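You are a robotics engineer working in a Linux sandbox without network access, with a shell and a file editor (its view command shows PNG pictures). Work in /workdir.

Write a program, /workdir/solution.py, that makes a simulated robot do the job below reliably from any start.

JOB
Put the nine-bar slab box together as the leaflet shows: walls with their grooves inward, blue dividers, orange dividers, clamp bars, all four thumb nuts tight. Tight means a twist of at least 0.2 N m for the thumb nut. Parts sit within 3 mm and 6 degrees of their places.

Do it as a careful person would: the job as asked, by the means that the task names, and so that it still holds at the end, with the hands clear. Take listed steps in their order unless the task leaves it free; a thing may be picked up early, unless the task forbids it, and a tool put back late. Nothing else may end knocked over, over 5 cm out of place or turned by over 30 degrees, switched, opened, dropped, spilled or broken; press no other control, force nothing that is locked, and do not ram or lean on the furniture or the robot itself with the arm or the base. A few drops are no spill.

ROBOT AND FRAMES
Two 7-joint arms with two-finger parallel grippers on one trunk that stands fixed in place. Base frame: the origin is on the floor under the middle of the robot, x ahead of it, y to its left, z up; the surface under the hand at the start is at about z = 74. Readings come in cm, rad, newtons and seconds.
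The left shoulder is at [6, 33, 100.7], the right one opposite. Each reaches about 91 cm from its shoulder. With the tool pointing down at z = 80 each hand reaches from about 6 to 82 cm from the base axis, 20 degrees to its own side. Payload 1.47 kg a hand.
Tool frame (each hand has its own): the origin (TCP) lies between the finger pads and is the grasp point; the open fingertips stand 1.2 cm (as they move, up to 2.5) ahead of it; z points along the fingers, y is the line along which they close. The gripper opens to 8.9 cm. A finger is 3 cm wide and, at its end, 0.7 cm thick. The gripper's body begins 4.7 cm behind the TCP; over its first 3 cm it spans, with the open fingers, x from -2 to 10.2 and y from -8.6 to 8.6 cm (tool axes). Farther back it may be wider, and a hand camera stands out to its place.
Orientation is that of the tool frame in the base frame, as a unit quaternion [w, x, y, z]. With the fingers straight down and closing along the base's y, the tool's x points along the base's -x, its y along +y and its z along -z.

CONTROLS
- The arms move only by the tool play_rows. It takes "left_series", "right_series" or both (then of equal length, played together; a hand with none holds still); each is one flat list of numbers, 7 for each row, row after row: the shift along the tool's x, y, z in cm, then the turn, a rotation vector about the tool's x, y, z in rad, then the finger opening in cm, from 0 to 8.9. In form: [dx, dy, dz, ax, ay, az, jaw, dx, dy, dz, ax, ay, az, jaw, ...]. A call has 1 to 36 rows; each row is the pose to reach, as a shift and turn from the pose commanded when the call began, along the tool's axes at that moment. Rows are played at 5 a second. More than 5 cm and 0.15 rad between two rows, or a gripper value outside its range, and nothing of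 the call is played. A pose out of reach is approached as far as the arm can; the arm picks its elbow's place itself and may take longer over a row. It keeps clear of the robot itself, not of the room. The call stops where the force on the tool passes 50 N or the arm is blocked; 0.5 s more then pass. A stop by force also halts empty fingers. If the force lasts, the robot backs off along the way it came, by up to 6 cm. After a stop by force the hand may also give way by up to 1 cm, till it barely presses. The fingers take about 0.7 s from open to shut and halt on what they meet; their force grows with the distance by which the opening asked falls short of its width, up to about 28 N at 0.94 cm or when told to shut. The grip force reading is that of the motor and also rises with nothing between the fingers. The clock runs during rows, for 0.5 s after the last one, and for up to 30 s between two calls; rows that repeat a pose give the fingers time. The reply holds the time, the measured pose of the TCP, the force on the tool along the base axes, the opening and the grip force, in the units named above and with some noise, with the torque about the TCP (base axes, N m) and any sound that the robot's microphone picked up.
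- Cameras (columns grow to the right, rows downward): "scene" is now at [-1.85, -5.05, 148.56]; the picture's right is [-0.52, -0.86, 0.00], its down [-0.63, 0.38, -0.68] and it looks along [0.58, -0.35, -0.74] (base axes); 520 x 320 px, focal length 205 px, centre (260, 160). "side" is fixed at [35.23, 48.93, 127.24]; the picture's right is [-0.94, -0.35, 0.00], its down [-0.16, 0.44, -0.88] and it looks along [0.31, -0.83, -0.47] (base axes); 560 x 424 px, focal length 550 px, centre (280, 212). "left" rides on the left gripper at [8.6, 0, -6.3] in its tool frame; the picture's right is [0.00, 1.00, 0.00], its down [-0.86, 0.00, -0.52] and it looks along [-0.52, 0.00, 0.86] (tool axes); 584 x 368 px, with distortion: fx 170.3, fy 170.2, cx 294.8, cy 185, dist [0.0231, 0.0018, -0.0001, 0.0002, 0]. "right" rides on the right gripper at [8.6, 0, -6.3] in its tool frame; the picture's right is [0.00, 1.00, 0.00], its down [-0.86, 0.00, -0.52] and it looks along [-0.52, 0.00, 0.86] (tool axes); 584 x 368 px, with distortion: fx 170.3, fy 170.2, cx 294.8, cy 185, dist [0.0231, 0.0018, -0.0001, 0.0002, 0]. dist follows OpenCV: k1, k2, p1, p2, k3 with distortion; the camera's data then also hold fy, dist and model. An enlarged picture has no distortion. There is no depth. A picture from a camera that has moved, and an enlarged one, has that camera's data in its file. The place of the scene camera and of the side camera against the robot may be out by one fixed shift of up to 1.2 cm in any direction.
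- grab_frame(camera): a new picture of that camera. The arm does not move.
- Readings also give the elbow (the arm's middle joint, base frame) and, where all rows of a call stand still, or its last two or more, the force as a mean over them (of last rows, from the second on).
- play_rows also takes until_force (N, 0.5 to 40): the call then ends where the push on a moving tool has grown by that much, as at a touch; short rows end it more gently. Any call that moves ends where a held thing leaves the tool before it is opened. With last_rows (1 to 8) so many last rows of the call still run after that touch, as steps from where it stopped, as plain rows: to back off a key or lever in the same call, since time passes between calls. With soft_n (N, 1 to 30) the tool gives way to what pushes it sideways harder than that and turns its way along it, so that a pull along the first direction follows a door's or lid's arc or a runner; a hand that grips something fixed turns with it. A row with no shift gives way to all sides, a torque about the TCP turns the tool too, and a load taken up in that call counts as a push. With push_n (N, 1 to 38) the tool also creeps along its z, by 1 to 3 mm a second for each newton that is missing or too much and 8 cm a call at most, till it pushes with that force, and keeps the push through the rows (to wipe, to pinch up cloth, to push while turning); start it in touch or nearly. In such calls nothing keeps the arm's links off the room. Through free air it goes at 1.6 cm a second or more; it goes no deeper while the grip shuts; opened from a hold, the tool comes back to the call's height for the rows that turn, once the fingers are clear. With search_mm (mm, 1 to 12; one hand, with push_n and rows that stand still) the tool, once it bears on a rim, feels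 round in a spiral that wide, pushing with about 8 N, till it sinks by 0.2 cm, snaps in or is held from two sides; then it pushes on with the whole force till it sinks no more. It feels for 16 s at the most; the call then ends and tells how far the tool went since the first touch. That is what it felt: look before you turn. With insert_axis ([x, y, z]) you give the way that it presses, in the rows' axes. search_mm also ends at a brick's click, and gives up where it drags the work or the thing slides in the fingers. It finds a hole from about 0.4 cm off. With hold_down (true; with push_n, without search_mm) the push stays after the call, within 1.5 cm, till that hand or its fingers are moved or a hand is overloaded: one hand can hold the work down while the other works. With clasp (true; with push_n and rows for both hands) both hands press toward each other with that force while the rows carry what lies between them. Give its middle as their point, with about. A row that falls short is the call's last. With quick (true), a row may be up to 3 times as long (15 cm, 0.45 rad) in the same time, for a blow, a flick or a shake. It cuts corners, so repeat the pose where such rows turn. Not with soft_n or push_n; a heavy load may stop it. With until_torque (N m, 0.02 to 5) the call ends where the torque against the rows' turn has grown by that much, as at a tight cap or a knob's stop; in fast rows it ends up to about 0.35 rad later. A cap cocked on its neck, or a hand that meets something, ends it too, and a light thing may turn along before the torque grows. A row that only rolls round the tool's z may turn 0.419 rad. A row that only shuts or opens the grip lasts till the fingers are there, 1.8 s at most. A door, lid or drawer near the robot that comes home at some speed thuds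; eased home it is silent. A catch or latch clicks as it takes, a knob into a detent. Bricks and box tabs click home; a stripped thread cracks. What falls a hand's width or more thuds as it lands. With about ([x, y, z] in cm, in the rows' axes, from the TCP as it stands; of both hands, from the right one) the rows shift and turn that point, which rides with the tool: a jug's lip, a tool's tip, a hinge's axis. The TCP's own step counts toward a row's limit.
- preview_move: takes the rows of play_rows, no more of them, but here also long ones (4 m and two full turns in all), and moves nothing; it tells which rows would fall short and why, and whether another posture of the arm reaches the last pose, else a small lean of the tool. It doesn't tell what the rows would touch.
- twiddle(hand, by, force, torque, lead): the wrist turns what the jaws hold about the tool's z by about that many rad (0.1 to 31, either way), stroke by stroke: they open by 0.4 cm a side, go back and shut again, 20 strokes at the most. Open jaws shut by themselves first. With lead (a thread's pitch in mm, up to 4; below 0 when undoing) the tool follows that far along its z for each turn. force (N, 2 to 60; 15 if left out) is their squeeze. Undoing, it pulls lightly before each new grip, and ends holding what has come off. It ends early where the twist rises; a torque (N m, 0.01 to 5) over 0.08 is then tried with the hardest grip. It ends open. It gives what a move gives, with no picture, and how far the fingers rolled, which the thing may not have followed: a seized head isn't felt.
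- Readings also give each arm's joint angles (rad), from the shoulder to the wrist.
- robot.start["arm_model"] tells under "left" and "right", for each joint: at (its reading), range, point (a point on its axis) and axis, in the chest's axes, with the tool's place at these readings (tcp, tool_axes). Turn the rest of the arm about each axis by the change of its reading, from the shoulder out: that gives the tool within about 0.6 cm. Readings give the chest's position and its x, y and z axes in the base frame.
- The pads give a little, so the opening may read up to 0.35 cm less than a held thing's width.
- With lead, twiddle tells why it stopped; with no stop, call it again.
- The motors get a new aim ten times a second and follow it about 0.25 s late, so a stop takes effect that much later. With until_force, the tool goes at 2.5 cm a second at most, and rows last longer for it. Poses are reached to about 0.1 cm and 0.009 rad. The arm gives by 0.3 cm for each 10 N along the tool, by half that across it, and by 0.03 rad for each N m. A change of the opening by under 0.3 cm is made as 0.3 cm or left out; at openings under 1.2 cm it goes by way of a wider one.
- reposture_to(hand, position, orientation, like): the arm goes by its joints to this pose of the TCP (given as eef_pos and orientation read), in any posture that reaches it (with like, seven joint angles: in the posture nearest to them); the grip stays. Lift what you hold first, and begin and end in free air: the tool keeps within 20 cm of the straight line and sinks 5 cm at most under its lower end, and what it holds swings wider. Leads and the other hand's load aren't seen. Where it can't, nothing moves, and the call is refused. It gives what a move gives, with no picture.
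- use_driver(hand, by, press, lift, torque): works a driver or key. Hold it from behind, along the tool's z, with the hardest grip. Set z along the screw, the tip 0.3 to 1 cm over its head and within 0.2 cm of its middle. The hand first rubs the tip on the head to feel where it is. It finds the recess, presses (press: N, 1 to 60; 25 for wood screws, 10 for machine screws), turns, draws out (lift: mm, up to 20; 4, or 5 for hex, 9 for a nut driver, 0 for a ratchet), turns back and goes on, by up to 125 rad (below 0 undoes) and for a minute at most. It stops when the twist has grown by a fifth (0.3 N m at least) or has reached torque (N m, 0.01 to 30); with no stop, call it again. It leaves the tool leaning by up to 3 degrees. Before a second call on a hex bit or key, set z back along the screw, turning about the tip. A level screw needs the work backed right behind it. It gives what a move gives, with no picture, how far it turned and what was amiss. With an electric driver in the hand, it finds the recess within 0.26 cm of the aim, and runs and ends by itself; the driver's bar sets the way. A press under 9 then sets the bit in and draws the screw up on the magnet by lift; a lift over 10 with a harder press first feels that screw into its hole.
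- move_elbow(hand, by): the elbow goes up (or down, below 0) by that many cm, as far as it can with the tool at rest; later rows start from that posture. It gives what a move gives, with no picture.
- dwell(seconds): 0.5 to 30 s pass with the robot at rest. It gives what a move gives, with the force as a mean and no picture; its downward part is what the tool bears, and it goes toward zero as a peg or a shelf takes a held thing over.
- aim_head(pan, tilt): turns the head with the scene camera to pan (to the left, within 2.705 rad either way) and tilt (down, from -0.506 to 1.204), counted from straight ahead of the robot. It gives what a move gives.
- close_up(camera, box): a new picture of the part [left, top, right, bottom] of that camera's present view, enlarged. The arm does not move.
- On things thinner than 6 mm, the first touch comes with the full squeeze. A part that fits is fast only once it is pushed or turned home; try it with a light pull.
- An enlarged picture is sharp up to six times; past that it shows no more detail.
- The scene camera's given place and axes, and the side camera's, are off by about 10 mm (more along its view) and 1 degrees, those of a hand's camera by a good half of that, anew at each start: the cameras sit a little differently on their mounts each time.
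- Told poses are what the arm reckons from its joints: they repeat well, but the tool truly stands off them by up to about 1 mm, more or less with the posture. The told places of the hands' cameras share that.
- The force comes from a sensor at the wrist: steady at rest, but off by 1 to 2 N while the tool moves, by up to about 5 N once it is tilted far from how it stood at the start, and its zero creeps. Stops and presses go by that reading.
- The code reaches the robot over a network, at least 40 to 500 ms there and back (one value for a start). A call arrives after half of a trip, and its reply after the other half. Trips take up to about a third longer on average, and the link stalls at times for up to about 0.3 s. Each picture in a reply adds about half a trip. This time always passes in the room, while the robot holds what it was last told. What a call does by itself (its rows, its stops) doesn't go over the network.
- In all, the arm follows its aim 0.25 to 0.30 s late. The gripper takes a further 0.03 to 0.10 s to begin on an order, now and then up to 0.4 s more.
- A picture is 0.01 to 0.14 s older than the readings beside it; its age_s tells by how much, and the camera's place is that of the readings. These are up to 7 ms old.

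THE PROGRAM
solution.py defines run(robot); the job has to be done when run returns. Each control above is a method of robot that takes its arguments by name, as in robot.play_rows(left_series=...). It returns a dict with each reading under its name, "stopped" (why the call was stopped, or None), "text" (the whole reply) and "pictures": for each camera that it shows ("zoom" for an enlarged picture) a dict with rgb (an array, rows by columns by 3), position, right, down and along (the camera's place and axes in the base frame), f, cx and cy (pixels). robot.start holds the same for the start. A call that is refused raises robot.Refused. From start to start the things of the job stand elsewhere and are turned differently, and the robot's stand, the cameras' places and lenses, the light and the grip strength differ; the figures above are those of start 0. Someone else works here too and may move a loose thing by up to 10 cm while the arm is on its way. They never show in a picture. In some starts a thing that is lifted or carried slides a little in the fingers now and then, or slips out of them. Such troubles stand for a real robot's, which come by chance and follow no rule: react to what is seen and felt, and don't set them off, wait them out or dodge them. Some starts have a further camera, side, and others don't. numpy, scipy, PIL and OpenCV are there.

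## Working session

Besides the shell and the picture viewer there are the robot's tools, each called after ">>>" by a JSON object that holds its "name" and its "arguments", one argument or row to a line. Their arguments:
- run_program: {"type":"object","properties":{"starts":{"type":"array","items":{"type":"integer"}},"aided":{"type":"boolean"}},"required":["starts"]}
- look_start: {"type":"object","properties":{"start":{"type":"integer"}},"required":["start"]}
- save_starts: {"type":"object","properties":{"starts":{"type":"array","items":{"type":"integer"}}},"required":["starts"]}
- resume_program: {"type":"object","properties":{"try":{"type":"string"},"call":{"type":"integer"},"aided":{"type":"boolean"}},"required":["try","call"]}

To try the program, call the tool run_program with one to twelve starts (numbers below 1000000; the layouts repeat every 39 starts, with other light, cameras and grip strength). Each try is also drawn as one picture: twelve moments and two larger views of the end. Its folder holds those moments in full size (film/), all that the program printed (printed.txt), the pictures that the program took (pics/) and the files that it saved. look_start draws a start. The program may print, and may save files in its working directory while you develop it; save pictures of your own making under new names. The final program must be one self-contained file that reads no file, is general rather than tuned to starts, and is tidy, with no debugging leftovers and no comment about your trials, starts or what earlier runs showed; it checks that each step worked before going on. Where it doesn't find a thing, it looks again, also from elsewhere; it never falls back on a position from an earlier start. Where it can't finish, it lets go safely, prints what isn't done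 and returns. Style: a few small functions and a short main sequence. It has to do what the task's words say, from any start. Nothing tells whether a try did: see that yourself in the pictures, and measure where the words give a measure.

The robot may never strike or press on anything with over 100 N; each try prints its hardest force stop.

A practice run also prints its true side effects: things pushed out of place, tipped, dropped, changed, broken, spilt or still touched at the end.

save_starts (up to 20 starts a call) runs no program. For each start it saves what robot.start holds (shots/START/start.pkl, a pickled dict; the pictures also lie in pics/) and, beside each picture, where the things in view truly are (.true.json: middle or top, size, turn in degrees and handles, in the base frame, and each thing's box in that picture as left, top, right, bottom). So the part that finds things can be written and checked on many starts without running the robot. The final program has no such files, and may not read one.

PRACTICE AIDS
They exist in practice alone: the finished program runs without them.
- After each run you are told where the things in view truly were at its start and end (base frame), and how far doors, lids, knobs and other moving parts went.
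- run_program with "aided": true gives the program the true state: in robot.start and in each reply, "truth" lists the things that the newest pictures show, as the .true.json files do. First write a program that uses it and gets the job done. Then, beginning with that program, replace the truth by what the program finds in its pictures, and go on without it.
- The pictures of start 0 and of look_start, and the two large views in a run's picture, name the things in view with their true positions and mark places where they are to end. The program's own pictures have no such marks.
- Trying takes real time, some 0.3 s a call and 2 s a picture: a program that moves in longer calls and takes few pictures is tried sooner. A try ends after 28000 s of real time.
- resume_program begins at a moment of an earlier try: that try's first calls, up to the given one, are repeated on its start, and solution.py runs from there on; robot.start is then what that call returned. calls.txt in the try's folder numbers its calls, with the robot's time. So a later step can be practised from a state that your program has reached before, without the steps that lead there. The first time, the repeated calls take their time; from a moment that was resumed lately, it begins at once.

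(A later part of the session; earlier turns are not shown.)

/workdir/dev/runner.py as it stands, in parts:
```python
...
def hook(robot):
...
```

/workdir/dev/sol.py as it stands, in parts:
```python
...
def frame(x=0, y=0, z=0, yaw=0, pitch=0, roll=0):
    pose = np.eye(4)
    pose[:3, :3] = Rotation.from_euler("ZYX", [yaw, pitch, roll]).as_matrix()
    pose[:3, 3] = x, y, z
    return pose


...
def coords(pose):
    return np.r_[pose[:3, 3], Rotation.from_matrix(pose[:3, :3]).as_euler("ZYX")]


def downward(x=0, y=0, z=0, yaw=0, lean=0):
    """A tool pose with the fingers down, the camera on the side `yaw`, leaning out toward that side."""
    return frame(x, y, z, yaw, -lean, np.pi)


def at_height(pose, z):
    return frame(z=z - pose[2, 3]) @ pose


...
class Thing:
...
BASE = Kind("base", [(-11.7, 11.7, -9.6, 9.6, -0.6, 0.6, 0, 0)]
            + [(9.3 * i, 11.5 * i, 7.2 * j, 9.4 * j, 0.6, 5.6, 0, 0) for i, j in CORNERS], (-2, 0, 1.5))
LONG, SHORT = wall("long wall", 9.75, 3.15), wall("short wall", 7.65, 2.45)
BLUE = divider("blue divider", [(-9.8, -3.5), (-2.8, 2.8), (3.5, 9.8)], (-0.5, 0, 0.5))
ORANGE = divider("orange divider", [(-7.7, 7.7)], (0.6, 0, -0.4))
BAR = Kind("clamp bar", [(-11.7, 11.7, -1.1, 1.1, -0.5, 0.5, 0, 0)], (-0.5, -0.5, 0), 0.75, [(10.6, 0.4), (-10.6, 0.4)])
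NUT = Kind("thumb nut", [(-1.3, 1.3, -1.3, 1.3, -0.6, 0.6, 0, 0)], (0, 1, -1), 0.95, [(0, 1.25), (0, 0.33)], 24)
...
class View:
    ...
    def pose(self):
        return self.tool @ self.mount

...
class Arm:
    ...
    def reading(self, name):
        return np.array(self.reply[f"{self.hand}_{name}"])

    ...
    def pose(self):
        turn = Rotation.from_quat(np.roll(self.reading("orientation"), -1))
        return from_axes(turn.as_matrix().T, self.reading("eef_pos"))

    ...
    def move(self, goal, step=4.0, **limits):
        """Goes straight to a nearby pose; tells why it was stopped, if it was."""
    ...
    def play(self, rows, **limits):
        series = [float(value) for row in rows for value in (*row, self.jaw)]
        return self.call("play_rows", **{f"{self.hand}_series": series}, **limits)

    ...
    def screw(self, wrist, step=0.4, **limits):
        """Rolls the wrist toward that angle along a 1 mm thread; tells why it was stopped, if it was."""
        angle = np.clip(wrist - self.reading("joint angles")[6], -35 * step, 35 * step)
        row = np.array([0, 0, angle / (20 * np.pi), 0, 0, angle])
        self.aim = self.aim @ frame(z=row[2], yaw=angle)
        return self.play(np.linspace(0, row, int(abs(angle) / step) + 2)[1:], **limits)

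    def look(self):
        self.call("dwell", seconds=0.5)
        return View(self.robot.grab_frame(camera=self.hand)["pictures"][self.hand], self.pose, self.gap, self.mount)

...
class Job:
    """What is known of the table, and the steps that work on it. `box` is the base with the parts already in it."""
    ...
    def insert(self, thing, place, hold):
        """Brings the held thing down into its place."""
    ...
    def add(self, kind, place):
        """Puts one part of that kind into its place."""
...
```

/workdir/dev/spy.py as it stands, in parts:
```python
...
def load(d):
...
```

>>> {"name": "run_program", "arguments": {
  "starts": [39,40,64,66],
  "aided": true
}}

```text
start 39: the program ran to its end; ended at 741 s after 479 calls; force stops 0; side effects: sm base is still touched; picture: runs/014_start39/film.png
truly, at the start (base frame, cm): slab box base middle [71.4, -28.4, 78.1], turned -90.0 degrees; long wall middle [68.9, -11.7, 77.1], turned 0.0 degrees; long wall middle [68.9, -45.1, 77.1], turned -180.0 degrees; short wall middle [68.9, -7.4, 77.1], turned 0.0 degrees; short wall middle [68.9, -49.4, 77.1], turned -180.0 degrees; blue divider middle [68.9, -3.4, 77.1], turned 0.0 degrees; blue divider middle [68.9, -53.4, 77.1], turned -180.0 degrees; orange divider middle [68.9, 0.1, 77.1], turned 0.0 degrees; orange divider middle [68.9, -56.9, 77.1], turned -180.0 degrees; clamp bar middle [55.3, -26.1, 74.5], turned 71.0 degrees; clamp bar middle [39.1, -16.6, 74.5], turned 91.0 degrees; thumb nut middle [46.1, -37.8, 74.6], turned 155.0 degrees; thumb nut middle [86.6, 3.0, 74.6], turned -80.0 degrees; thumb nut middle [54.2, -61.1, 74.6], turned 164.0 degrees; thumb nut middle [54.6, -55.1, 74.6], turned -68.0 degrees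; green soap strip middle [54.9, 9.8, 74.7], turned 0.0 degrees
truly, at the end (base frame, cm): slab box base middle [64.2, -28.3, 78.1], turned -89.0 degrees; long wall middle [72.0, -28.1, 77.7], turned -89.0 degrees; long wall middle [56.3, -28.4, 77.7], turned 91.0 degrees; short wall middle [64.1, -18.4, 77.7], turned 1.0 degrees; short wall middle [64.3, -38.2, 77.7], turned -179.0 degrees; blue divider middle [61.8, -28.3, 77.7], turned 91.0 degrees; blue divider middle [66.6, -28.2, 77.7], turned -89.0 degrees; orange divider middle [64.3, -31.3, 77.7], turned 1.0 degrees; orange divider middle [64.2, -25.1, 77.7], turned -179.0 degrees; clamp bar middle [72.6, -28.2, 80.7], turned 91.0 degrees; clamp bar middle [55.7, -28.4, 80.7], turned 91.0 degrees; thumb nut middle [46.1, -37.8, 74.6], turned 155.0 degrees; thumb nut middle [86.6, 3.0, 74.6], turned -80.0 degrees; thumb nut middle [79.5, -19.9, 74.6], turned -48.0 degrees; thumb nut middle [54.6, -55.1, 74.6], turned -68.0 degrees; slab box leaflet middle [93.1, -27.1, 87.3], turned -89.0 degrees
, in g
    try: r=f(self,*a,**k)
           ~^^^^^^^^^^^^^
  File "/workdir/dev/sol.py", line 620, in attempt
    self.tighten(place)
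    ~~~~~~~~~~~~^^^^^^^
  File "/workdir/dev/runner.py", line 25, in g
    try: r=f(self,*a,**k)
           ~^^^^^^^^^^^^^
  File "/workdir/dev/sol.py", line 606, in tighten
    raise Stuck("a thumb nut doesn't come tight")
sol.Stuck: a thumb nut doesn't come tight

start 40: the program ran to its end; ended at 264 s after 149 calls; force stops 0; side effects: none; picture: runs/014_start40/film.png
truly, at the start (base frame, cm): slab box base middle [71.1, -29.8, 78.1], turned -95.0 degrees; long wall middle [68.9, -11.7, 77.1], turned 0.0 degrees; long wall middle [68.9, -45.1, 77.1], turned -180.0 degrees; short wall middle [68.9, -7.4, 77.1], turned 0.0 degrees; short wall middle [68.9, -49.4, 77.1], turned -180.0 degrees; blue divider middle [68.9, -3.4, 77.1], turned 0.0 degrees; blue divider middle [68.9, -53.4, 77.1], turned -180.0 degrees; orange divider middle [68.9, 0.1, 77.1], turned 0.0 degrees; orange divider middle [68.9, -56.9, 77.1], turned -180.0 degrees; clamp bar middle [52.0, -12.2, 74.5], turned -113.0 degrees; clamp bar middle [48.6, -42.7, 74.5], turned -51.0 degrees; thumb nut middle [80.4, 3.2, 74.6], turned -48.0 degrees; thumb nut middle [49.0, 3.7, 74.6], turned 157.0 degrees; thumb nut middle [56.2, -63.5, 74.6], turned 54.0 degrees; green soap strip middle [54.9, 9.8, 74.7], turned 0.0 degrees; red soap strip middle [54.9, 14.2, 74.7], turned -1.0 degrees
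truly, at the end (base frame, cm): slab box base middle [63.8, -29.7, 78.1], turned -95.0 degrees; long wall middle [71.6, -30.3, 77.7], turned -94.0 degrees; long wall middle [56.0, -29.1, 77.7], turned 85.0 degrees; short wall middle [64.7, -19.8, 77.7], turned -5.0 degrees; short wall middle [63.1, -39.6, 77.7], turned 175.0 degrees; blue divider middle [68.9, -3.4, 77.1], turned 0.0 degrees; blue divider middle [68.9, -53.4, 77.1], turned -180.0 degrees; orange divider middle [68.9, 0.1, 77.1], turned 0.0 degrees; orange divider middle [68.9, -56.9, 77.1], turned -180.0 degrees; clamp bar middle [52.0, -12.2, 74.5], turned -113.0 degrees; clamp bar middle [48.6, -42.7, 74.5], turned -51.0 degrees; thumb nut middle [80.4, 3.2, 74.6], turned -48.0 degrees; thumb nut middle [49.0, 3.7, 74.6], turned 157.0 degrees; thumb nut middle [56.2, -63.5, 74.6], turned 54.0 degrees; blue soap strip middle [54.9, 18.5, 74.7], turned 1.0 degrees; red soap strip middle [54.9, 14.2, 74.7], turned -1.0 degrees
    return _wrapfunc(a, 'transpose', axes)
    return _wrapit(obj, method, *args, **kwds)
RecursionError: maximum recursion depth exceeded

start 64: the program ran to its end; ended at 572 s after 383 calls; force stops 0; side effects: sm cross1 is still touched; picture: runs/014_start64/film.png
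truly, at the start (base frame, cm): slab box base middle [75.9, -34.9, 78.1], turned -94.0 degrees; long wall middle [73.9, -16.7, 77.1], turned 0.0 degrees; long wall middle [73.9, -50.1, 77.1], turned -180.0 degrees; short wall middle [73.9, -12.4, 77.1], turned 0.0 degrees; short wall middle [73.9, -54.4, 77.1], turned -180.0 degrees; blue divider middle [73.9, -8.4, 77.1], turned 0.0 degrees; blue divider middle [73.9, -58.4, 77.1], turned -180.0 degrees; orange divider middle [73.9, -4.9, 77.1], turned 0.0 degrees; orange divider middle [73.9, -61.9, 77.1], turned -180.0 degrees; clamp bar middle [61.7, -36.2, 74.5], turned -86.0 degrees; clamp bar middle [56.6, -38.3, 74.5], turned -93.0 degrees; thumb nut middle [59.0, -12.3, 74.6], turned -64.0 degrees; thumb nut middle [50.6, -11.4, 74.6], turned 87.0 degrees; thumb nut middle [47.5, -28.0, 74.6], turned 126.0 degrees; thumb nut middle [51.9, -39.2, 74.6], turned 92.0 degrees; green soap strip middle [59.9, 35.3, 74.7], turned -1.0 degrees
truly, at the end (base frame, cm): slab box base middle [64.9, -34.5, 78.1], turned -94.0 degrees; long wall middle [57.1, -34.0, 77.7], turned 86.0 degrees; long wall middle [72.7, -34.9, 77.7], turned -94.0 degrees; short wall middle [65.5, -24.6, 77.7], turned -4.0 degrees; short wall middle [64.3, -44.5, 77.7], turned 177.0 degrees; blue divider middle [62.4, -34.3, 77.7], turned 87.0 degrees; blue divider middle [67.2, -34.6, 77.7], turned -93.0 degrees; orange divider middle [73.9, -4.9, 77.1], turned 0.0 degrees; orange divider middle [64.9, -31.2, 88.0], turned 177.0 degrees; clamp bar middle [46.0, -46.0, 74.5], turned -63.0 degrees; clamp bar middle [49.1, -64.1, 74.5], turned -36.0 degrees; thumb nut middle [59.0, -12.3, 74.6], turned -64.0 degrees; thumb nut middle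 [50.6, -11.4, 74.6], turned 87.0 degrees; thumb nut middle [47.5, -28.0, 74.6], turned 126.0 degrees; thumb nut middle [37.1, -46.0, 74.6], turned 70.0 degrees; slab box leaflet middle [98.0, -33.4, 87.3], turned -90.0 degrees
orkdir/dev/runner.py", line 25, in g
    try: r=f(self,*a,**k)
           ~^^^^^^^^^^^^^
  File "/workdir/dev/sol.py", line 618, in attempt
    self.insert(thing, place, self.grasp(thing, arm, grip))
    ~~~~~~~~~~~^^^^^^^^^^^^^^^^^^^^^^^^^^^^^^^^^^^^^^^^^^^^
  File "/workdir/dev/sol.py", line 593, in insert
    raise Stuck(f"a {kind.name} doesn't go in")
sol.Stuck: a orange divider doesn't go in

start 66: the program ran to its end; ended at 300 s after 168 calls; force stops 0; side effects: none; picture: runs/014_start66/film.png
truly, at the start (base frame, cm): slab box base middle [71.2, -26.8, 78.1], turned -89.0 degrees; long wall middle [68.9, -11.7, 77.1], turned 0.0 degrees; long wall middle [68.9, -45.1, 77.1], turned -180.0 degrees; short wall middle [68.9, -7.4, 77.1], turned 0.0 degrees; short wall middle [68.9, -49.4, 77.1], turned -180.0 degrees; blue divider middle [68.9, -3.4, 77.1], turned 0.0 degrees; blue divider middle [68.9, -53.4, 77.1], turned -180.0 degrees; orange divider middle [68.9, 0.1, 77.1], turned 0.0 degrees; orange divider middle [68.9, -56.9, 77.1], turned -180.0 degrees; clamp bar middle [55.1, -36.6, 74.5], turned -94.0 degrees; clamp bar middle [46.7, -36.1, 74.5], turned 89.0 degrees; thumb nut middle [43.6, -7.8, 74.6], turned 28.0 degrees; thumb nut middle [48.5, -1.6, 74.6], turned -40.0 degrees; thumb nut middle [54.2, -53.1, 74.6], turned 75.0 degrees; thumb nut middle [63.2, -67.0, 74.6], turned -172.0 degrees; green soap strip middle [54.9, 9.8, 74.7], turned 0.0 degrees
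truly, at the end (base frame, cm): slab box base middle [64.2, -26.8, 78.1], turned -89.0 degrees; long wall middle [72.0, -26.7, 77.7], turned -89.0 degrees; long wall middle [56.3, -26.9, 77.7], turned 91.0 degrees; short wall middle [64.0, -16.9, 77.7], turned 1.0 degrees; short wall middle [64.4, -36.7, 77.7], turned -179.0 degrees; blue divider middle [68.9, -3.4, 77.1], turned 0.0 degrees; blue divider middle [68.9, -53.4, 77.1], turned -180.0 degrees; orange divider middle [68.9, 0.1, 77.1], turned 0.0 degrees; orange divider middle [68.9, -56.9, 77.1], turned -180.0 degrees; clamp bar middle [37.0, -37.0, 74.5], turned -97.0 degrees; clamp bar middle [46.7, -36.1, 74.5], turned 89.0 degrees; thumb nut middle [43.6, -7.8, 74.6], turned 28.0 degrees; thumb nut middle [48.5, -1.6, 74.6], turned -40.0 degrees; thumb nut middle [54.2, -53.1, 74.6], turned 75.0 degrees; thumb nut middle [63.2, -67.0, 74.6], turned -172.0 degrees; blue soap strip middle [54.9, 18.5, 74.7], turned 1.0 degrees
    return _wrapfunc(a, 'transpose', axes)
    return _wrapit(obj, method, *args, **kwds)
RecursionError: maximum recursion depth exceeded
```

```bash
cd /workdir/runs && cat > ../dev/lg <<'EOF'
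#!/bin/bash
# compact log: lg RUN FROM TO (line numbers)
sed -n "${2:-1},${3:-\$}p" /workdir/runs/$1/log.txt | sed -E 's/ +/ /g; s/\[ /[/g; s/ \]/]/g; s/-?0\. /0 /g; s/-?0\.\]/0]/g; s/ rt=[0-9]+//; s/ t=[0-9.]+//' | cut -c1-${W:-190}
EOF
chmod +x ../dev/lg; ../dev/lg 014_start39 | awk '/#add thumb/{f=1} f' | grep -v -E "repos|grab_|dwell" | head -32; echo; ../dev/lg 014_start64 | awk '/#add orange/{f=1} f' | grep -v -E "repos|grab_|dwell" | head -34; ../dev/lg 014_start40 | grep -B4 -A14 Traceback | grep -v '^ *[~^]*$' | cut -c1-150
```

```text
#add thumb nut [10.6 -8.5 7.2 0 0 0]
#attempt thumb nut@[54.3 -61.1 74.6 0.1] [10.6 -8.5 7.2 0 0 0]
 #fit thumb nut n=1 v=2 q=0.87 at [54.25 -61.06 74.6 0.4] moved [-0.05 0 0 0.28 0 0] true [54.2, -61.1, 74.6] 164.0 0 err [0.05 0.04 0]
#grasp thumb nut@[54.3 -61.1 74.6 0.4] right [54.25 -61.06 76.65 -29.6 0 180]
358 play_ p=[54.16,-61.11,89.55] a=-29.7,0.3,-0.1 F=[0.0,-0.2,0.2] T=[0.04,0.02,-0.01] g=4.24
359 play_ p=[54.3,-61.13,79.71] a=-29.7,0.3,-0.1 F=[0.0,-0.7,-0.2] T=[0.11,0.02,-0.01] g=4.24
360 play_ p=[54.25,-61.1,76.72] a=-29.8,0.1,0.0 F=[0.1,-0.2,0.1] T=[0.03,0.04,-0.01] g=4.24
 #lower -> 0.07 [54.25 -61.06 76.65 -29.6 0 180] 2.95
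361 play_ p=[54.26,-61.09,76.73] a=-29.8,0.2,0.1 F=[-0.2,-0.2,0.1] T=[0.03,-0.01,0.0] g=2.52
 #grasp -> [-0.03 0 2.13 -30 0 -180]
362 play_ p=[54.24,-61.06,89.43] a=-29.7,0.1,0.0 F=[-0.2,-0.5,-0.8] T=[0.08,0.0,0.0] g=2.52
 #fit base n=11 v=2 q=0.79 at [64.23 -28.28 74.6 90.46] moved [0.06 -0.04 0 -0.08 0 0] true [64.2, -28.4, 78.1] -90.0 0 err [0.03 0.12 -3.5]
 #fit thumb nut n=1 v=1 q=0.84 at [72.59 -17.55 87.38 45.29] moved [-0.02 0.05 0.02 0 0 0] true [72.6, -17.6, 87.4] -151.0 0 err [-0.01 0.05 -0.02]
372 play_ p=[72.72,-17.56,86.81] a=15.3,-0.0,-0.1 F=[0.0,-0.6,-0.4] T=[0.1,0.02,-0.01] g=2.52
373 play_ p=[72.73,-17.64,84.72] a=15.3,-0.0,-0.1 F=[-0.2,-0.4,-0.3] T=[0.04,0.04,-0.02] g=2.52 stopped in row 7 (right hand): the force on the tool changed by as much as was asked; the comm
 #lower -> 1.11 [72.72 -17.63 83.61 15.46 0 -180] 3.20
374 play_ p=[72.72,-17.66,89.55] a=15.3,-0.1,-0.1 F=[0.2,-0.6,-0.6] T=[0.1,0.05,-0.01] g=2.52
 #fit base n=11 v=2 q=0.79 at [64.23 -28.3 74.6 90.47] moved [-0.02 0 0 0 0 0] true [64.2, -28.4, 78.1] -90.0 0 err [0.03 0.1 -3.5]
 #fit thumb nut n=1 v=1 q=0.86 at [72.58 -17.6 87.42 45.4] moved [-0.05 0.03 0.06 0 0 0] true [72.6, -17.7, 87.5] -150.0 0 err [-0.02 0.1 -0.08]
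384 play_ p=[72.8,-17.63,86.72] a=15.5,0.2,-0.0 F=[-0.2,-0.6,-0.5] T=[0.09,0.0,-0.01] g=2.52
385 play_ p=[72.79,-17.63,84.7] a=15.4,0.1,-0.0 F=[-0.2,-0.3,-0.2] T=[0.05,0.0,-0.01] g=2.52 stopped in row 7 (right hand): the force on the tool changed by as much as was asked; the command
 #lower -> 1.15 [72.78 -17.64 83.55 15.47 0 -180] 3.20
386 play_ p=[72.74,-17.66,89.6] a=15.4,0.2,-0.0 F=[0.0,-0.3,-0.6] T=[0.05,0.03,-0.01] g=2.52
 #fit base n=11 v=2 q=0.79 at [64.19 -28.3 74.6 90.66] moved [0 0.04 0 0.2 0 0] true [64.2, -28.4, 78.1] -90.0 0 err [-0.01 0.1 -3.5]
 #fit thumb nut n=1 v=1 q=0.83 at [72.57 -17.54 87.44 45.74] moved [0 0.01 0 0 0 0] true [72.6, -17.6, 87.5] -150.0 2 err [-0.03 0.06 -0.06]
396 play_ p=[72.88,-17.44,86.64] a=15.7,-0.2,0.1 F=[-0.2,-0.4,-0.6] T=[0.07,0.0,-0.02] g=2.52
397 play_ p=[72.93,-17.4,84.81] a=15.7,-0.2,0.1 F=[-0.7,-0.6,0.4] T=[0.11,-0.06,-0.01] g=2.52 stopped in row 7 (right hand): the force on the tool changed by as much as was asked; the comman
 #lower -> 1.27 [72.86 -17.46 83.54 15.66 0 -180] 3.20
398 play_ p=[72.85,-17.49,89.48] a=15.7,-0.2,0.1 F=[-0.1,-0.6,-0.7] T=[0.09,0.0,-0.01] g=2.52
 #fit base n=11 v=2 q=0.79 at [64.21 -28.3 74.6 90.51] moved [-0.01 -0.02 0 -0.15 0 0] true [64.2, -28.4, 78.1] -90.0 0 err [0.01 0.1 -3.5]
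 #fit thumb nut n=1 v=1 q=0.82 at [72.62 -17.62 87.44 45.74] moved [0.01 0 0.02 0 0 0] true [72.7, -17.7, 87.5] -150.0 2 err [-0.08 0.08 -0.06]
408 play_ p=[72.63,-17.7,86.74] a=15.7,-0.1,-0.1 F=[-0.1,-0.3,-0.1] T=[0.05,0.01,-0.01] g=2.52

#add orange divider [3.15 0 3.05 90 0 0]
#attempt orange divider@[73.8 -61.9 77. -179.9] [3.15 0 3.05 90 0 0]
 #fit orange divider n=1 v=2 q=0.75 at [73.84 -61.97 77.05 -179.76] moved [-0.09 0.12 0 0.12 0 0] true [73.9, -61.9, 77.1] -180.0 0 err [-0.06 -0.07 -0.05]
#grasp orange divider@[73.8 -62. 77. -179.8] right [73.76 -61.97 78.78 0.24 -11.46 180]
306 play_ p=[73.75,-61.95,89.55] a=0.2,11.5,0.1 F=[0.1,-0.6,-0.2] T=[0.1,0.0,0.01] g=2.0
307 play_ p=[73.78,-61.97,83.95] a=0.2,11.5,0.1 F=[-0.1,-0.9,0.0] T=[0.12,-0.01,0.03] g=2.0
308 play_ p=[73.75,-61.92,78.78] a=0.2,11.5,0.1 F=[-0.1,-0.6,0.2] T=[0.08,-0.01,0.02] g=2.0
 #lower -> -0.00 [73.76 -61.97 78.78 0.24 -11.46 180] 5.15
309 play_ p=[73.76,-61.89,78.79] a=0.1,11.5,0.2 F=[0.2,1.1,0.4] T=[0.15,-0.01,-0.07] g=0.32
 #grasp -> [-0.26 0 1.72 180 11.46 180]
310 play_ p=[73.72,-61.97,89.53] a=0.2,11.4,0.1 F=[-0.1,-0.6,-0.3] T=[0.08,-0.02,0.01] g=0.29
 #fit base n=7 v=2 q=0.72 at [64.9 -34.47 74.6 86.69] moved [0.06 -0.05 0 0.03 0 0] true [64.9, -34.5, 78.1] -94.0 0 err [0 0.03 -3.5]
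 #fit orange divider n=1 v=1 q=0.72 at [65.1 -31.33 88.63 176.65] moved [0 0 0.87 0 0 0] true [65.2, -31.4, 87.8] 177.0 0 err [-0.1 0.07 0.83]
321 play_ p=[65.01,-31.32,85.15] a=-3.4,11.7,0.2 F=[0.1,-0.7,0.1] T=[0.09,0.0,0.02] g=0.29
322 play_ p=[65.06,-31.32,79.34] a=-3.4,11.7,0.2 F=[-0.1,-0.8,0.3] T=[0.1,-0.03,0.02] g=0.29 stopped in row 14 (right hand): the force on the tool changed by as much as was asked; the comman
 #lower -> 1.12 [65. -31.32 78.22 -3.31 -11.46 -180] 6.90
323 play_ p=[64.97,-31.3,89.44] a=-3.4,11.6,0.2 F=[0.0,-0.5,-0.6] T=[0.09,-0.01,0.02] g=0.29
 #fit base n=7 v=2 q=0.71 at [64.88 -34.46 74.6 86.47] moved [0 0.03 0 -0.22 0 0] true [64.9, -34.5, 78.1] -94.0 0 err [-0.02 0.04 -3.5]
 #fit orange divider n=1 v=1 q=0.72 at [65.02 -31.41 88.8 176.55] moved [0 0 0.2 0 0 0] true [65.1, -31.4, 87.8] 177.0 0 err [-0.08 -0.01 1.]
333 play_ p=[65.01,-31.32,84.93] a=-3.5,11.6,0.0 F=[-0.1,-0.6,-0.4] T=[0.09,-0.03,0.02] g=0.29
334 play_ p=[65.07,-31.29,79.27] a=-3.5,11.6,0.0 F=[-0.3,-0.4,-0.1] T=[0.05,-0.06,0.03] g=0.29 stopped in row 14 (right hand): the force on the tool changed by as much as was asked; the comm
 #lower -> 1.25 [64.99 -31.31 78.02 -3.53 -11.46 -180] 6.90
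335 play_ p=[64.99,-31.32,89.56] a=-3.5,11.6,0.0 F=[-0.2,-0.6,-0.2] T=[0.08,-0.04,0.03] g=0.29
 #fit base n=7 v=2 q=0.71 at [64.86 -34.46 74.6 86.4] moved [0 0.02 0 -0.07 0 0] true [64.9, -34.5, 78.1] -94.0 0 err [-0.04 0.04 -3.5]
 #fit orange divider n=1 v=1 q=0.73 at [64.98 -31.42 88.72 176.54] moved [0 0 -0.13 0 0 0] true [65.0, -31.5, 87.9] 176.0 0 err [-0.02 0.08 0.82]
345 play_ p=[65.04,-31.15,85.03] a=-3.5,11.5,0.0 F=[-0.2,-0.5,-0.3] T=[0.09,-0.02,0.04] g=0.29
346 play_ p=[65.1,-31.26,79.26] a=-3.5,11.5,0.0 F=[-0.4,-2.1,0.2] T=[0.06,-0.1,0.02] g=0.29 stopped in row 14 (right hand): the force on the tool changed by as much as was asked; the command
 #lower -> 1.11 [65.12 -31.16 78.15 -3.6 -11.46 -180] 6.90
347 play_ p=[65.07,-31.21,89.5] a=-3.5,11.4,-0.0 F=[-0.2,-0.6,-0.3] T=[0.08,-0.04,0.01] g=0.29
 #fit base n=7 v=2 q=0.70 at [64.88 -34.47 74.6 86.4] moved [-0.01 -0.02 0 0 0 0] true [64.9, -34.5, 78.1] -94.0 0 err [-0.02 0.03 -3.5]
 #fit orange divider n=1 v=1 q=0.70 at [65.07 -31.39 88.95 176.55] moved [0 0 0.23 0 0 0] true [65.1, -31.4, 87.9] 177.0 0 err [-0.03 0.01 1.05]
357 play_ p=[64.8,-31.47,84.82] a=-3.5,11.5,0.0 F=[0.0,-0.9,-0.5] T=[0.13,-0.01,0.04] g=0.29
358 play_ p=[64.94,-31.47,79.26] a=-3.5,11.6,0.0 F=[-0.3,-0.9,0.6] T=[0.11,-0.09,0.03] g=0.29 stopped in row 14 (right hand): the force on the tool changed by as much as was asked; the comma
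 #lower -> 1.34 [64.84 -31.47 77.92 -3.6 -11.46 -180] 6.90
#grasp raised Refused('it found no way there; nothing moved')
#set_aside raised Refused('it found no way there; nothing moved')
#attempt raised RecursionError('maximum recursion depth exceeded')
#add raised RecursionError('maximum recursion depth exceeded')
Traceback (most recent call last):
 File "/workdir/dev/sol.py", line 616, in attempt
 self.set_aside(thing, arm, grip)
 File "/workdir/dev/runner.py", line 25, in g
 try: r=f(self,*a,**k)
 File "/workdir/dev/sol.py", line 566, in set_aside
 hold = self.grasp(thing, arm, grip)
 File "/workdir/dev/runner.py", line 25, in g
 try: r=f(self,*a,**k)
 File "/workdir/dev/sol.py", line 540, in grasp
 arm.travel(at_height(grip, CRUISE))
--
Refused: it found no way there; nothing moved
During handling of the above exception, another exception occurred:
Traceback (most recent call last):
 File "/workdir/dev/runner.py", line 35, in run
 try: sol.run(robot)
 File "/workdir/dev/sol.py", line 678, in run
 job.add(kind, place)
 File "/workdir/dev/runner.py", line 25, in g
 try: r=f(self,*a,**k)
 File "/workdir/dev/sol.py", line 641, in add
 if thing and self.attempt(thing, place):
 File "/workdir/dev/runner.py", line 25, in g
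 try: r=f(self,*a,**k)
```

```bash
cd /workdir/runs && W=130 ../dev/lg 014_start39 | awk '/^408 /{f=1} f' | grep -v -E "repos|grab_|dwell" | head -22; grep -h -A0 "^down.*thumb" 008_start*/printed.txt | awk '{print $6}' | sort | uniq -c; grep -h -B1 "^down.*thumb" 008_start{0,2,3}/printed.txt | cut -c1-150 | head -12; W=150 ../dev/lg 014_start39 | grep -B1 "#lower.* [67]\.[09]0$" | grep "#lower" | awk '{printf "%s ",$3}'; awk '/^(class|def) /{print NR": "$0}' ../dev/sol.py | cut -c1-40 | tr '\n' ';'
```

```text
408 play_ p=[72.63,-17.7,86.74] a=15.7,-0.1,-0.1 F=[-0.1,-0.3,-0.1] T=[0.05,0.01,-0.01] g=2.52
409 play_ p=[72.58,-17.61,84.4] a=15.7,-0.0,0.0 F=[1.4,1.3,-2.2] T=[0.19,0.07,-0.02] g=2.52 stopped in row 7 (right hand): the for
 #lower -> 0.88 [72.6 -17.8 83.52 15.51 0 -180] 3.20
#tighten [10.6 -8.5 7.2 0 0 0]
410 play_ p=[72.64,-17.77,84.71] a=-147.3,0.0,0.1 F=[-0.3,-0.4,-0.2] T=[0.08,-0.03,0.0] g=2.52
411 play_ p=[72.64,-17.8,84.71] a=-147.2,0.0,0.1 F=[-0.2,-0.6,0.0] T=[0.09,-0.02,-0.01] g=3.8 heard: thud
412 play_ p=[72.59,-17.7,84.85] a=143.3,-0.0,0.0 F=[-0.3,0.0,0.5] T=[0.02,0.01,0.0] g=3.8
413 play_ p=[72.65,-17.57,84.31] a=143.2,0.2,0.1 F=[0.0,-0.4,0.3] T=[0.07,0.02,0.0] g=3.8
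414 play_ p=[72.6,-17.66,84.28] a=143.1,0.2,0.2 F=[-1.9,-1.9,0.1] T=[0.01,0.07,-0.03] g=0.57
415 play_ p=[72.58,-17.52,84.27] a=-138.5,0.1,0.1 F=[-2.6,-0.6,2.4] T=[0.09,0.04,-0.01] g=0.57
416 play_ p=[72.65,-17.61,84.17] a=-138.5,0.1,-0.0 F=[-0.3,-0.5,-0.1] T=[0.09,-0.02,-0.01] g=3.8
417 play_ p=[72.6,-17.57,84.27] a=144.0,-0.2,-0.1 F=[0.1,-0.4,0.1] T=[0.07,0.03,-0.01] g=3.8
418 play_ p=[72.6,-17.56,84.27] a=144.1,-0.2,-0.1 F=[0.2,-0.6,-0.1] T=[0.1,0.05,0.0] g=3.8
419 play_ p=[72.56,-17.62,84.26] a=144.0,-0.3,0.0 F=[-0.1,-0.9,0.0] T=[0.04,0.08,-0.01] g=0.57
420 play_ p=[72.55,-17.57,84.28] a=-138.8,0.2,-0.2 F=[-3.5,-0.4,2.3] T=[0.05,0.03,0.06] g=0.57
421 play_ p=[72.62,-17.58,84.17] a=-138.8,-0.0,0.3 F=[-0.1,-0.4,-0.2] T=[0.08,0.0,-0.01] g=3.8
422 play_ p=[72.67,-17.58,84.33] a=144.5,-0.2,-0.1 F=[0.3,-0.5,0.0] T=[0.08,0.08,0.0] g=3.8
423 play_ p=[72.66,-17.6,84.29] a=144.1,-0.2,-0.1 F=[-0.2,-0.4,0.2] T=[0.07,-0.01,-0.01] g=3.8
424 play_ p=[72.64,-17.63,84.28] a=144.1,-0.1,-0.0 F=[-1.0,-1.3,0.5] T=[0.08,0.05,-0.03] g=0.57
425 play_ p=[72.52,-17.54,84.25] a=-138.8,0.1,-0.0 F=[-2.4,-1.1,3.1] T=[0.11,0.05,0.05] g=0.57
426 play_ p=[72.52,-17.54,84.24] a=-138.9,0.1,0.1 F=[0.1,-0.6,-0.3] T=[0.09,0.04,-0.01] g=3.8
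427 play_ p=[72.64,-17.56,84.32] a=144.5,-0.2,-0.1 F=[0.0,-0.6,0.0] T=[0.09,0.02,-0.01] g=3.8
     26 
      2 74.6],
      1 82.3],
     14 82.4],
      5 82.7],
      3 82.8],
      1 83.8],
      1 84.0],
  move t=381.1 rt=503 p=[ 72.3  -17.65  84.4 ] a=[90.1  0.2 -0. ] e=[0.   0.15 0.1 ] F=[0.3, 0.2, 1.8] T=[-0.04, 0.12, 0.01] gap=2.55 gf=28.1
down ('thumb nut', [72.3, -17.8, 82.4], 157.0, 0)
--
  move t=411.9 rt=555 p=[ 55.34 -17.67  84.52] a=[90.2 -0.   0. ] e=[0.04 0.13 0.  ] F=[2.2, 2.1, 0.0] T=[0.01, 0.07, 0.01] gap=2.52 gf=27.3 stopped i
down ('thumb nut', [55.3, -17.8, 82.4], 165.0, 0)
--
  move t=437.4 rt=604 p=[ 55.39 -38.92  84.4 ] a=[90.1 -0.2  0. ] e=[0.09 0.08 0.  ] F=[-0.1, 0.1, 0.7] T=[-0.04, 0.04, 0.02] gap=2.52 gf=27.7 stopped
down ('thumb nut', [55.3, -39.0, 82.4], -73.0, 0)
--
  move t=320.1 rt=447 p=[ 72.78 -26.16  85.72] a=[90.   0.2 -0.5] e=[0.18 0.04 0.  ] F=[0.2, -0.4, 0.6] T=[0.03, -0.04, 0.01] gap=2.55 gf=27.9 stopped
down ('thumb nut', [72.8, -26.2, 83.8], 173.0, 4)
--
0.25 0.28 0.27 0.27 0.01 -0.01 0.36 0.48 21: class Stuck(Exception):;25: class Dropped(Exception):;31: def frame(x=0, y=0, z=0, yaw=0, pitc;38: def from_axes(axes, origin):;42: def coords(pose):;46: def downward(x=0, y=0, z=0, yaw=0, l;51: def at_height(pose, z):;55: def apply(pose, points):;59: def wrap(angle):;63: def level_grid(x0, x1, y0, y1, z, st;67: def as_blocks(rows):;72: def hidden(eye, points, pose, blocks;80: def distances(points, blocks):;84: def clearance(points, pose, blocks):;89: def gripper_blocks(gap):;98: def block_edges(block):;107: class Kind:;124: class Thing:;133: def wall(name, half, groove):;139: def divider(name, spans, tint):;162: class View:;201: def grain_matches(views, search):;221: def calibrate(views):;238: def edge_support(view, strokes, anc;254: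 def fit(views, things, slack, other;276: def shift(things, pose):;283: def mosaic(views, z):;291: def candidates(views, kind, z, coun;311: def find(views, group, known):;327: class Arm:;471: class Job:;670: def run(robot):;
```

```bash
cd /workdir/dev && cat >> runner.py <<'EOF'
KINDS={k.name:k for k in (BASE,LONG,SHORT,BLUE,ORANGE,BAR,NUT)}
def resume(robot,d,n):
    """Job as it stood at the add() that began after call n of run d"""
    robot=hook(robot)
    robot.start=pickle.load(open(f'/workdir/runs/{d}/replies.pkl','rb'))[2]
    job=Job(robot); st=pickle.load(open(f'/workdir/runs/{d}/state{n}.pkl','rb'))
    job.box=[Thing(KINDS[k],p) for k,p in st['box']]; job.loose=[Thing(KINDS[k],p) for k,p in st['loose']]; job.base=job.box[0]; job.clutter=st['clutter']; job.arm.mount[:]=st['mount']
    r=robot.dwell(seconds=0.5)
    for a in (job.arm,job.helper): a.reply=r; a.aim=a.pose; a.jaw=0 if a.reading('finger_force')>10 else a.gap
    return robot,job
EOF
ls ../runs/014_start39/*.pkl | xargs -n1 basename | tr '\n' ' '; sed -n '369,372p' ../runs/014_start39/calls.txt
python - <<'EOF'
import spy
L=spy.load('014_start39')
print(L[409][2]['stopped'])
EOF
cat > ../solution.py <<'EOF'
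import sys; sys.path.insert(0,'/workdir/dev')
from runner import *
def run(robot):
    robot,job=resume(robot,'014_start39',350); A=job.arm; yaw=coords(A.aim)[3]
    def nut():
        A.look(); return [(t['centre'],t['tilt']) for t in robot.truth if t['name']=='thumb nut' and t['centre'][2]>80]
    for dx,dy in ((0,0),(0,.1),(0,.2),(0,-.1),(0,-.2),(.1,0),(-.1,0),(.2,0),(-.2,0),(0,.35),(.35,0)):
        A.move(downward(72.66+dx,-17.72+dy,85.3,yaw)); out=[]
        for z in np.arange(85.0,84.1,-0.1):
            A.move(downward(72.66+dx,-17.72+dy,z,yaw)); F=A.reading('ft_force'); out.append('%.2f:%.1f'%(A.pose[2,3],F[2]))
            if F[2]>3: break
        print(dx,dy,A.pose[:2,3],F[:2],*out,nut())
EOF
```

```text
replies.pkl state108.pkl state133.pkl state158.pkl state183.pkl state208.pkl state233.pkl state258.pkl state325.pkl state350.pkl state44.pkl state83.pkl 369 533.0 s reposture_to
370 534.1 s dwell
371 534.3 s grab_frame
372 535.4 s play_rows
stopped in row 7 (right hand): the force on the tool changed by as much as was asked; the commanded pose now lies on the row's line, as far along as the tool got
```

>>> {"name": "resume_program", "arguments": {
  "try": "014_start39",
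  "call": 371,
  "aided": true
}}

```text
start 39: the program ran to its end; ended at 605 s after 86 calls; force stops 0; side effects: sm nut2 is still touched; picture: runs/015_start39/film.png
truly, at the start (base frame, cm): slab box base middle [71.4, -28.4, 78.1], turned -90.0 degrees; long wall middle [68.9, -11.7, 77.1], turned 0.0 degrees; long wall middle [68.9, -45.1, 77.1], turned -180.0 degrees; short wall middle [68.9, -7.4, 77.1], turned 0.0 degrees; short wall middle [68.9, -49.4, 77.1], turned -180.0 degrees; blue divider middle [68.9, -3.4, 77.1], turned 0.0 degrees; blue divider middle [68.9, -53.4, 77.1], turned -180.0 degrees; orange divider middle [68.9, 0.1, 77.1], turned 0.0 degrees; orange divider middle [68.9, -56.9, 77.1], turned -180.0 degrees; clamp bar middle [55.3, -26.1, 74.5], turned 71.0 degrees; clamp bar middle [39.1, -16.6, 74.5], turned 91.0 degrees; thumb nut middle [46.1, -37.8, 74.6], turned 155.0 degrees; thumb nut middle [86.6, 3.0, 74.6], turned -80.0 degrees; thumb nut middle [54.2, -61.1, 74.6], turned 164.0 degrees; thumb nut middle [54.6, -55.1, 74.6], turned -68.0 degrees; green soap strip middle [54.9, 9.8, 74.7], turned 0.0 degrees
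truly, at the end (base frame, cm): slab box base middle [64.1, -28.3, 78.1], turned -89.0 degrees; long wall middle [71.9, -28.2, 77.7], turned -89.0 degrees; long wall middle [56.3, -28.5, 77.7], turned 91.0 degrees; short wall middle [64.0, -18.4, 77.7], turned 1.0 degrees; short wall middle [64.2, -38.2, 77.7], turned -179.0 degrees; blue divider middle [61.8, -28.3, 77.7], turned 91.0 degrees; blue divider middle [66.6, -28.2, 77.7], turned -89.0 degrees; orange divider middle [64.3, -31.4, 77.7], turned 1.0 degrees; orange divider middle [64.1, -25.1, 77.7], turned -179.0 degrees; clamp bar middle [72.5, -28.2, 80.7], turned 91.0 degrees; clamp bar middle [55.6, -28.5, 80.7], turned 91.0 degrees; thumb nut middle [46.1, -37.8, 74.6], turned 155.0 degrees; thumb nut middle [86.6, 3.0, 74.6], turned -80.0 degrees; thumb nut middle [73.0, -17.7, 82.8], turned -150.0 degrees; thumb nut middle [54.6, -55.1, 74.6], turned -68.0 degrees; slab box leaflet middle [93.1, -27.1, 87.3], turned -89.0 degrees
0 0 [ 72.68 -17.69] [-1.5 -0.8] 84.98:-0.4 84.85:-0.2 84.83:-0.3 84.71:-0.4 84.50:-1.6 84.50:-0.3 84.50:1.9 84.50:3.6 [([72.6, -17.7, 82.4], 0)]
0 0.1 [ 72.61 -17.64] [-4. -1.] 85.02:-0.2 84.91:-0.2 84.88:1.4 84.86:2.0 84.62:-0.2 84.50:-0.4 84.50:1.9 84.50:4.4 [([72.6, -17.7, 82.4], 0)]
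0 0.2 [ 72.68 -17.5 ] [-0.8 -0.8] 84.99:-0.3 84.91:0.3 84.91:1.9 84.91:3.7 [([72.6, -17.5, 82.8], 1)]
0 -0.1 [ 72.66 -17.79] [-1.  -0.5] 84.97:-0.5 84.94:0.5 84.94:1.9 84.94:3.6 [([72.6, -17.9, 82.8], 1)]
0 -0.2 [ 72.65 -17.95] [-0.9 -1. ] 84.96:-0.6 84.92:0.6 84.92:1.6 84.92:3.4 [([72.6, -18.0, 82.8], 1)]
0.1 0 [ 72.78 -17.75] [-0.7 -0.9] 84.95:-0.4 84.90:0.5 84.90:1.9 84.90:3.6 [([72.7, -17.8, 82.8], 0)]
-0.1 0 [ 72.56 -17.75] [-1.  -0.9] 84.98:-0.6 84.90:0.0 84.90:1.8 84.90:3.3 [([72.5, -17.8, 82.8], 0)]
0.2 0 [ 72.9  -17.76] [-0.7 -0.9] 85.04:-0.5 84.93:0.3 84.93:1.8 84.93:3.7 [([72.8, -17.8, 82.8], 0)]
-0.2 0 [ 72.46 -17.72] [-0.7 -0.5] 85.03:-0.4 84.92:0.0 84.92:2.0 84.92:3.8 [([72.4, -17.8, 82.8], 0)]
0 0.35 [ 72.7  -17.39] [-1.  -0.6] 84.96:-0.8 84.94:-0.5 84.91:1.2 84.91:3.4 [([72.6, -17.4, 82.8], 0)]
0.35 0 [ 73.02 -17.7 ] [-0.8 -0.7] 85.04:-0.4 84.91:0.0 84.91:2.0 84.91:3.8 [([73.0, -17.7, 82.8], 0)]
```

```bash
cd /workdir/dev && cat > ../solution.py <<'EOF'
import sys; sys.path.insert(0,'/workdir/dev')
from runner import *
def run(robot):
    robot,job=resume(robot,'014_start39',350); A=job.arm; yaw=coords(A.aim)[3]
    def nut():
        A.look(); return [(t['centre'],t['tilt']) for t in robot.truth if t['name']=='thumb nut' and t['centre'][2]>80 or 'base' in t['name']]
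    for dx,dy in ((0,0),(0,.25),(0,-.2),(.2,0),(-.3,0),(.25,.3),(0.1,-0.1)):
        A.move(at_height(A.aim,85.6)); A.move(downward(72.66+dx,-17.68+dy,85.6,yaw)); t=A.reply['clock']
        s=A.play([np.zeros(6)]*5,push_n=6,search_mm=5); t=A.reply['clock']-t; A.aim=A.pose
        print(dx,dy,'%.1fs'%t,A.pose[:3,3],A.reading('ft_force'),nut(),A.pose[:3,3],A.reading('ft_force'))
    for a in (0.5,1.5,2.6):
        A.screw(a); p=A.aim
        A.move(frame(z=0.15)@p); print('pull',a,A.pose[:3,3],A.reading('ft_force'),nut()); A.move(p)
EOF
```

```text
(no output)
```

>>> {"name": "resume_program", "arguments": {
  "try": "014_start39",
  "call": 371,
  "aided": true
}}

```text
start 39: the program ran to its end; ended at 645 s after 51 calls; force stops 0; side effects: sm nut2 is still touched; picture: runs/016_start39/film.png
truly, at the start (base frame, cm): slab box base middle [71.4, -28.4, 78.1], turned -90.0 degrees; long wall middle [68.9, -11.7, 77.1], turned 0.0 degrees; long wall middle [68.9, -45.1, 77.1], turned -180.0 degrees; short wall middle [68.9, -7.4, 77.1], turned 0.0 degrees; short wall middle [68.9, -49.4, 77.1], turned -180.0 degrees; blue divider middle [68.9, -3.4, 77.1], turned 0.0 degrees; blue divider middle [68.9, -53.4, 77.1], turned -180.0 degrees; orange divider middle [68.9, 0.1, 77.1], turned 0.0 degrees; orange divider middle [68.9, -56.9, 77.1], turned -180.0 degrees; clamp bar middle [55.3, -26.1, 74.5], turned 71.0 degrees; clamp bar middle [39.1, -16.6, 74.5], turned 91.0 degrees; thumb nut middle [46.1, -37.8, 74.6], turned 155.0 degrees; thumb nut middle [86.6, 3.0, 74.6], turned -80.0 degrees; thumb nut middle [54.2, -61.1, 74.6], turned 164.0 degrees; thumb nut middle [54.6, -55.1, 74.6], turned -68.0 degrees; green soap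 strip middle [54.9, 9.8, 74.7], turned 0.0 degrees
truly, at the end (base frame, cm): slab box base middle [64.2, -28.3, 78.1], turned -89.0 degrees; long wall middle [71.9, -28.2, 77.7], turned -89.0 degrees; long wall middle [56.4, -28.4, 77.7], turned 91.0 degrees; short wall middle [64.0, -18.4, 77.7], turned 1.0 degrees; short wall middle [64.3, -38.2, 77.7], turned -179.0 degrees; blue divider middle [61.7, -28.4, 77.7], turned 91.0 degrees; blue divider middle [66.5, -28.4, 77.7], turned -89.0 degrees; orange divider middle [64.2, -31.5, 77.7], turned 1.0 degrees; orange divider middle [64.2, -25.3, 77.7], turned -179.0 degrees; clamp bar middle [72.6, -28.2, 80.7], turned 91.0 degrees; clamp bar middle [55.8, -28.5, 80.7], turned 91.0 degrees; thumb nut middle [46.1, -37.8, 74.6], turned 155.0 degrees; thumb nut middle [86.6, 3.0, 74.6], turned -80.0 degrees; thumb nut middle [72.6, -17.6, 82.4], turned 47.0 degrees; thumb nut middle [54.6, -55.1, 74.6], turned -68.0 degrees; slab box leaflet middle [93.1, -27.1, 87.3], turned -89.0 degrees
0 0 10.0s [ 72.78 -17.69  84.42] [ 0.5 -1.1  1. ] [([64.2, -28.4, 78.1], 0), ([72.6, -17.8, 82.4], 0)] [ 72.78 -17.69  84.42] [ 0.9 -0.8  0.4]
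0 0.25 9.3s [ 72.67 -17.58  84.39] [ 0.6 -0.7  0.6] [([64.2, -28.4, 78.1], 0), ([72.5, -17.7, 82.4], 0)] [ 72.67 -17.59  84.39] [ 0.2 -0.6  0.1]
0 -0.2 8.7s [ 72.52 -17.52  84.3 ] [ 0.3 -1.2  0.7] [([64.1, -28.3, 78.1], 0), ([72.4, -17.6, 82.4], 0)] [ 72.52 -17.52  84.3 ] [ 0.  -1.1  0. ]
0.2 0 10.8s [ 72.51 -17.46  84.22] [ 0.2 -0.8  0.8] [([64.1, -28.3, 78.1], 0), ([72.4, -17.5, 82.4], 0)] [ 72.51 -17.46  84.22] [-0.9 -0.8  0.4]
-0.3 0 8.5s [ 72.51 -17.49  84.19] [1.2 0.  0.5] [([64.1, -28.3, 78.1], 0), ([72.4, -17.5, 82.4], 0)] [ 72.51 -17.49  84.19] [ 0.4  0.  -0.1]
0.25 0.3 11.5s [ 72.46 -17.45  84.16] [ 0.4 -1.4  1.6] [([64.1, -28.3, 78.1], 0), ([72.3, -17.5, 82.4], 0)] [ 72.46 -17.45  84.16] [ 0.  -1.   0.1]
0.1 -0.1 8.0s [ 72.64 -17.51  84.11] [-0.3 -0.6  1. ] [([64.1, -28.3, 78.1], 0), ([72.4, -17.6, 82.4], 0)] [ 72.64 -17.51  84.11] [ 0.3 -0.4  0.1]
pull 0.5 [ 72.63 -17.64  84.11] [-1.8 -2.8 -1.2] [([64.1, -28.3, 78.1], 0), ([72.4, -17.6, 82.4], 0)]
pull 1.5 [ 72.48 -17.75  84.09] [-7.1 -5.   0.6] [([64.1, -28.3, 78.1], 0), ([72.4, -17.6, 82.4], 0)]
pull 2.6 [ 72.44 -17.63  84.05] [-4.2 -3.7 -0.6] [([64.2, -28.3, 78.1], 0), ([72.6, -17.6, 82.4], 0)]
```

```bash
cd /workdir/dev && python - <<'EOF'
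import spy
L=spy.load('016_start39')
for n,kw,r in [x for x in L if 'search_mm' in x[1]][:3]: print([x for x in r['text'].split('\n') if not x.startswith(('left','right','chest','head','clock','truth'))], [k for k in r if not k.startswith(('left','right','chest'))])
EOF
```

```text
['the right tool went since the first touch: [0.12, 0.04, -0.09]', 'stopped in row 5 (right hand): it sank and bears again, or is held from two sides; the commanded pose is now the measured one'] ['stopped', 'text', 'clock', 'the right tool went since the first touch', 'head pan, tilt', 'stopped in row 5 (right hand)', 'truth', 'pictures']
['the right tool went since the first touch: [-0.05, -0.17, -0.46]', 'stopped in row 5 (right hand): it sank and bears again, or is held from two sides; the commanded pose is now the measured one'] ['stopped', 'text', 'clock', 'the right tool went since the first touch', 'head pan, tilt', 'stopped in row 5 (right hand)', 'truth', 'pictures']
['the right tool went since the first touch: [-0.19, 0.37, -0.47]', 'stopped in row 5 (right hand): it sank and bears again, or is held from two sides; the commanded pose is now the measured one'] ['stopped', 'text', 'clock', 'the right tool went since the first touch', 'head pan, tilt', 'stopped in row 5 (right hand)', 'truth', 'pictures']
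```

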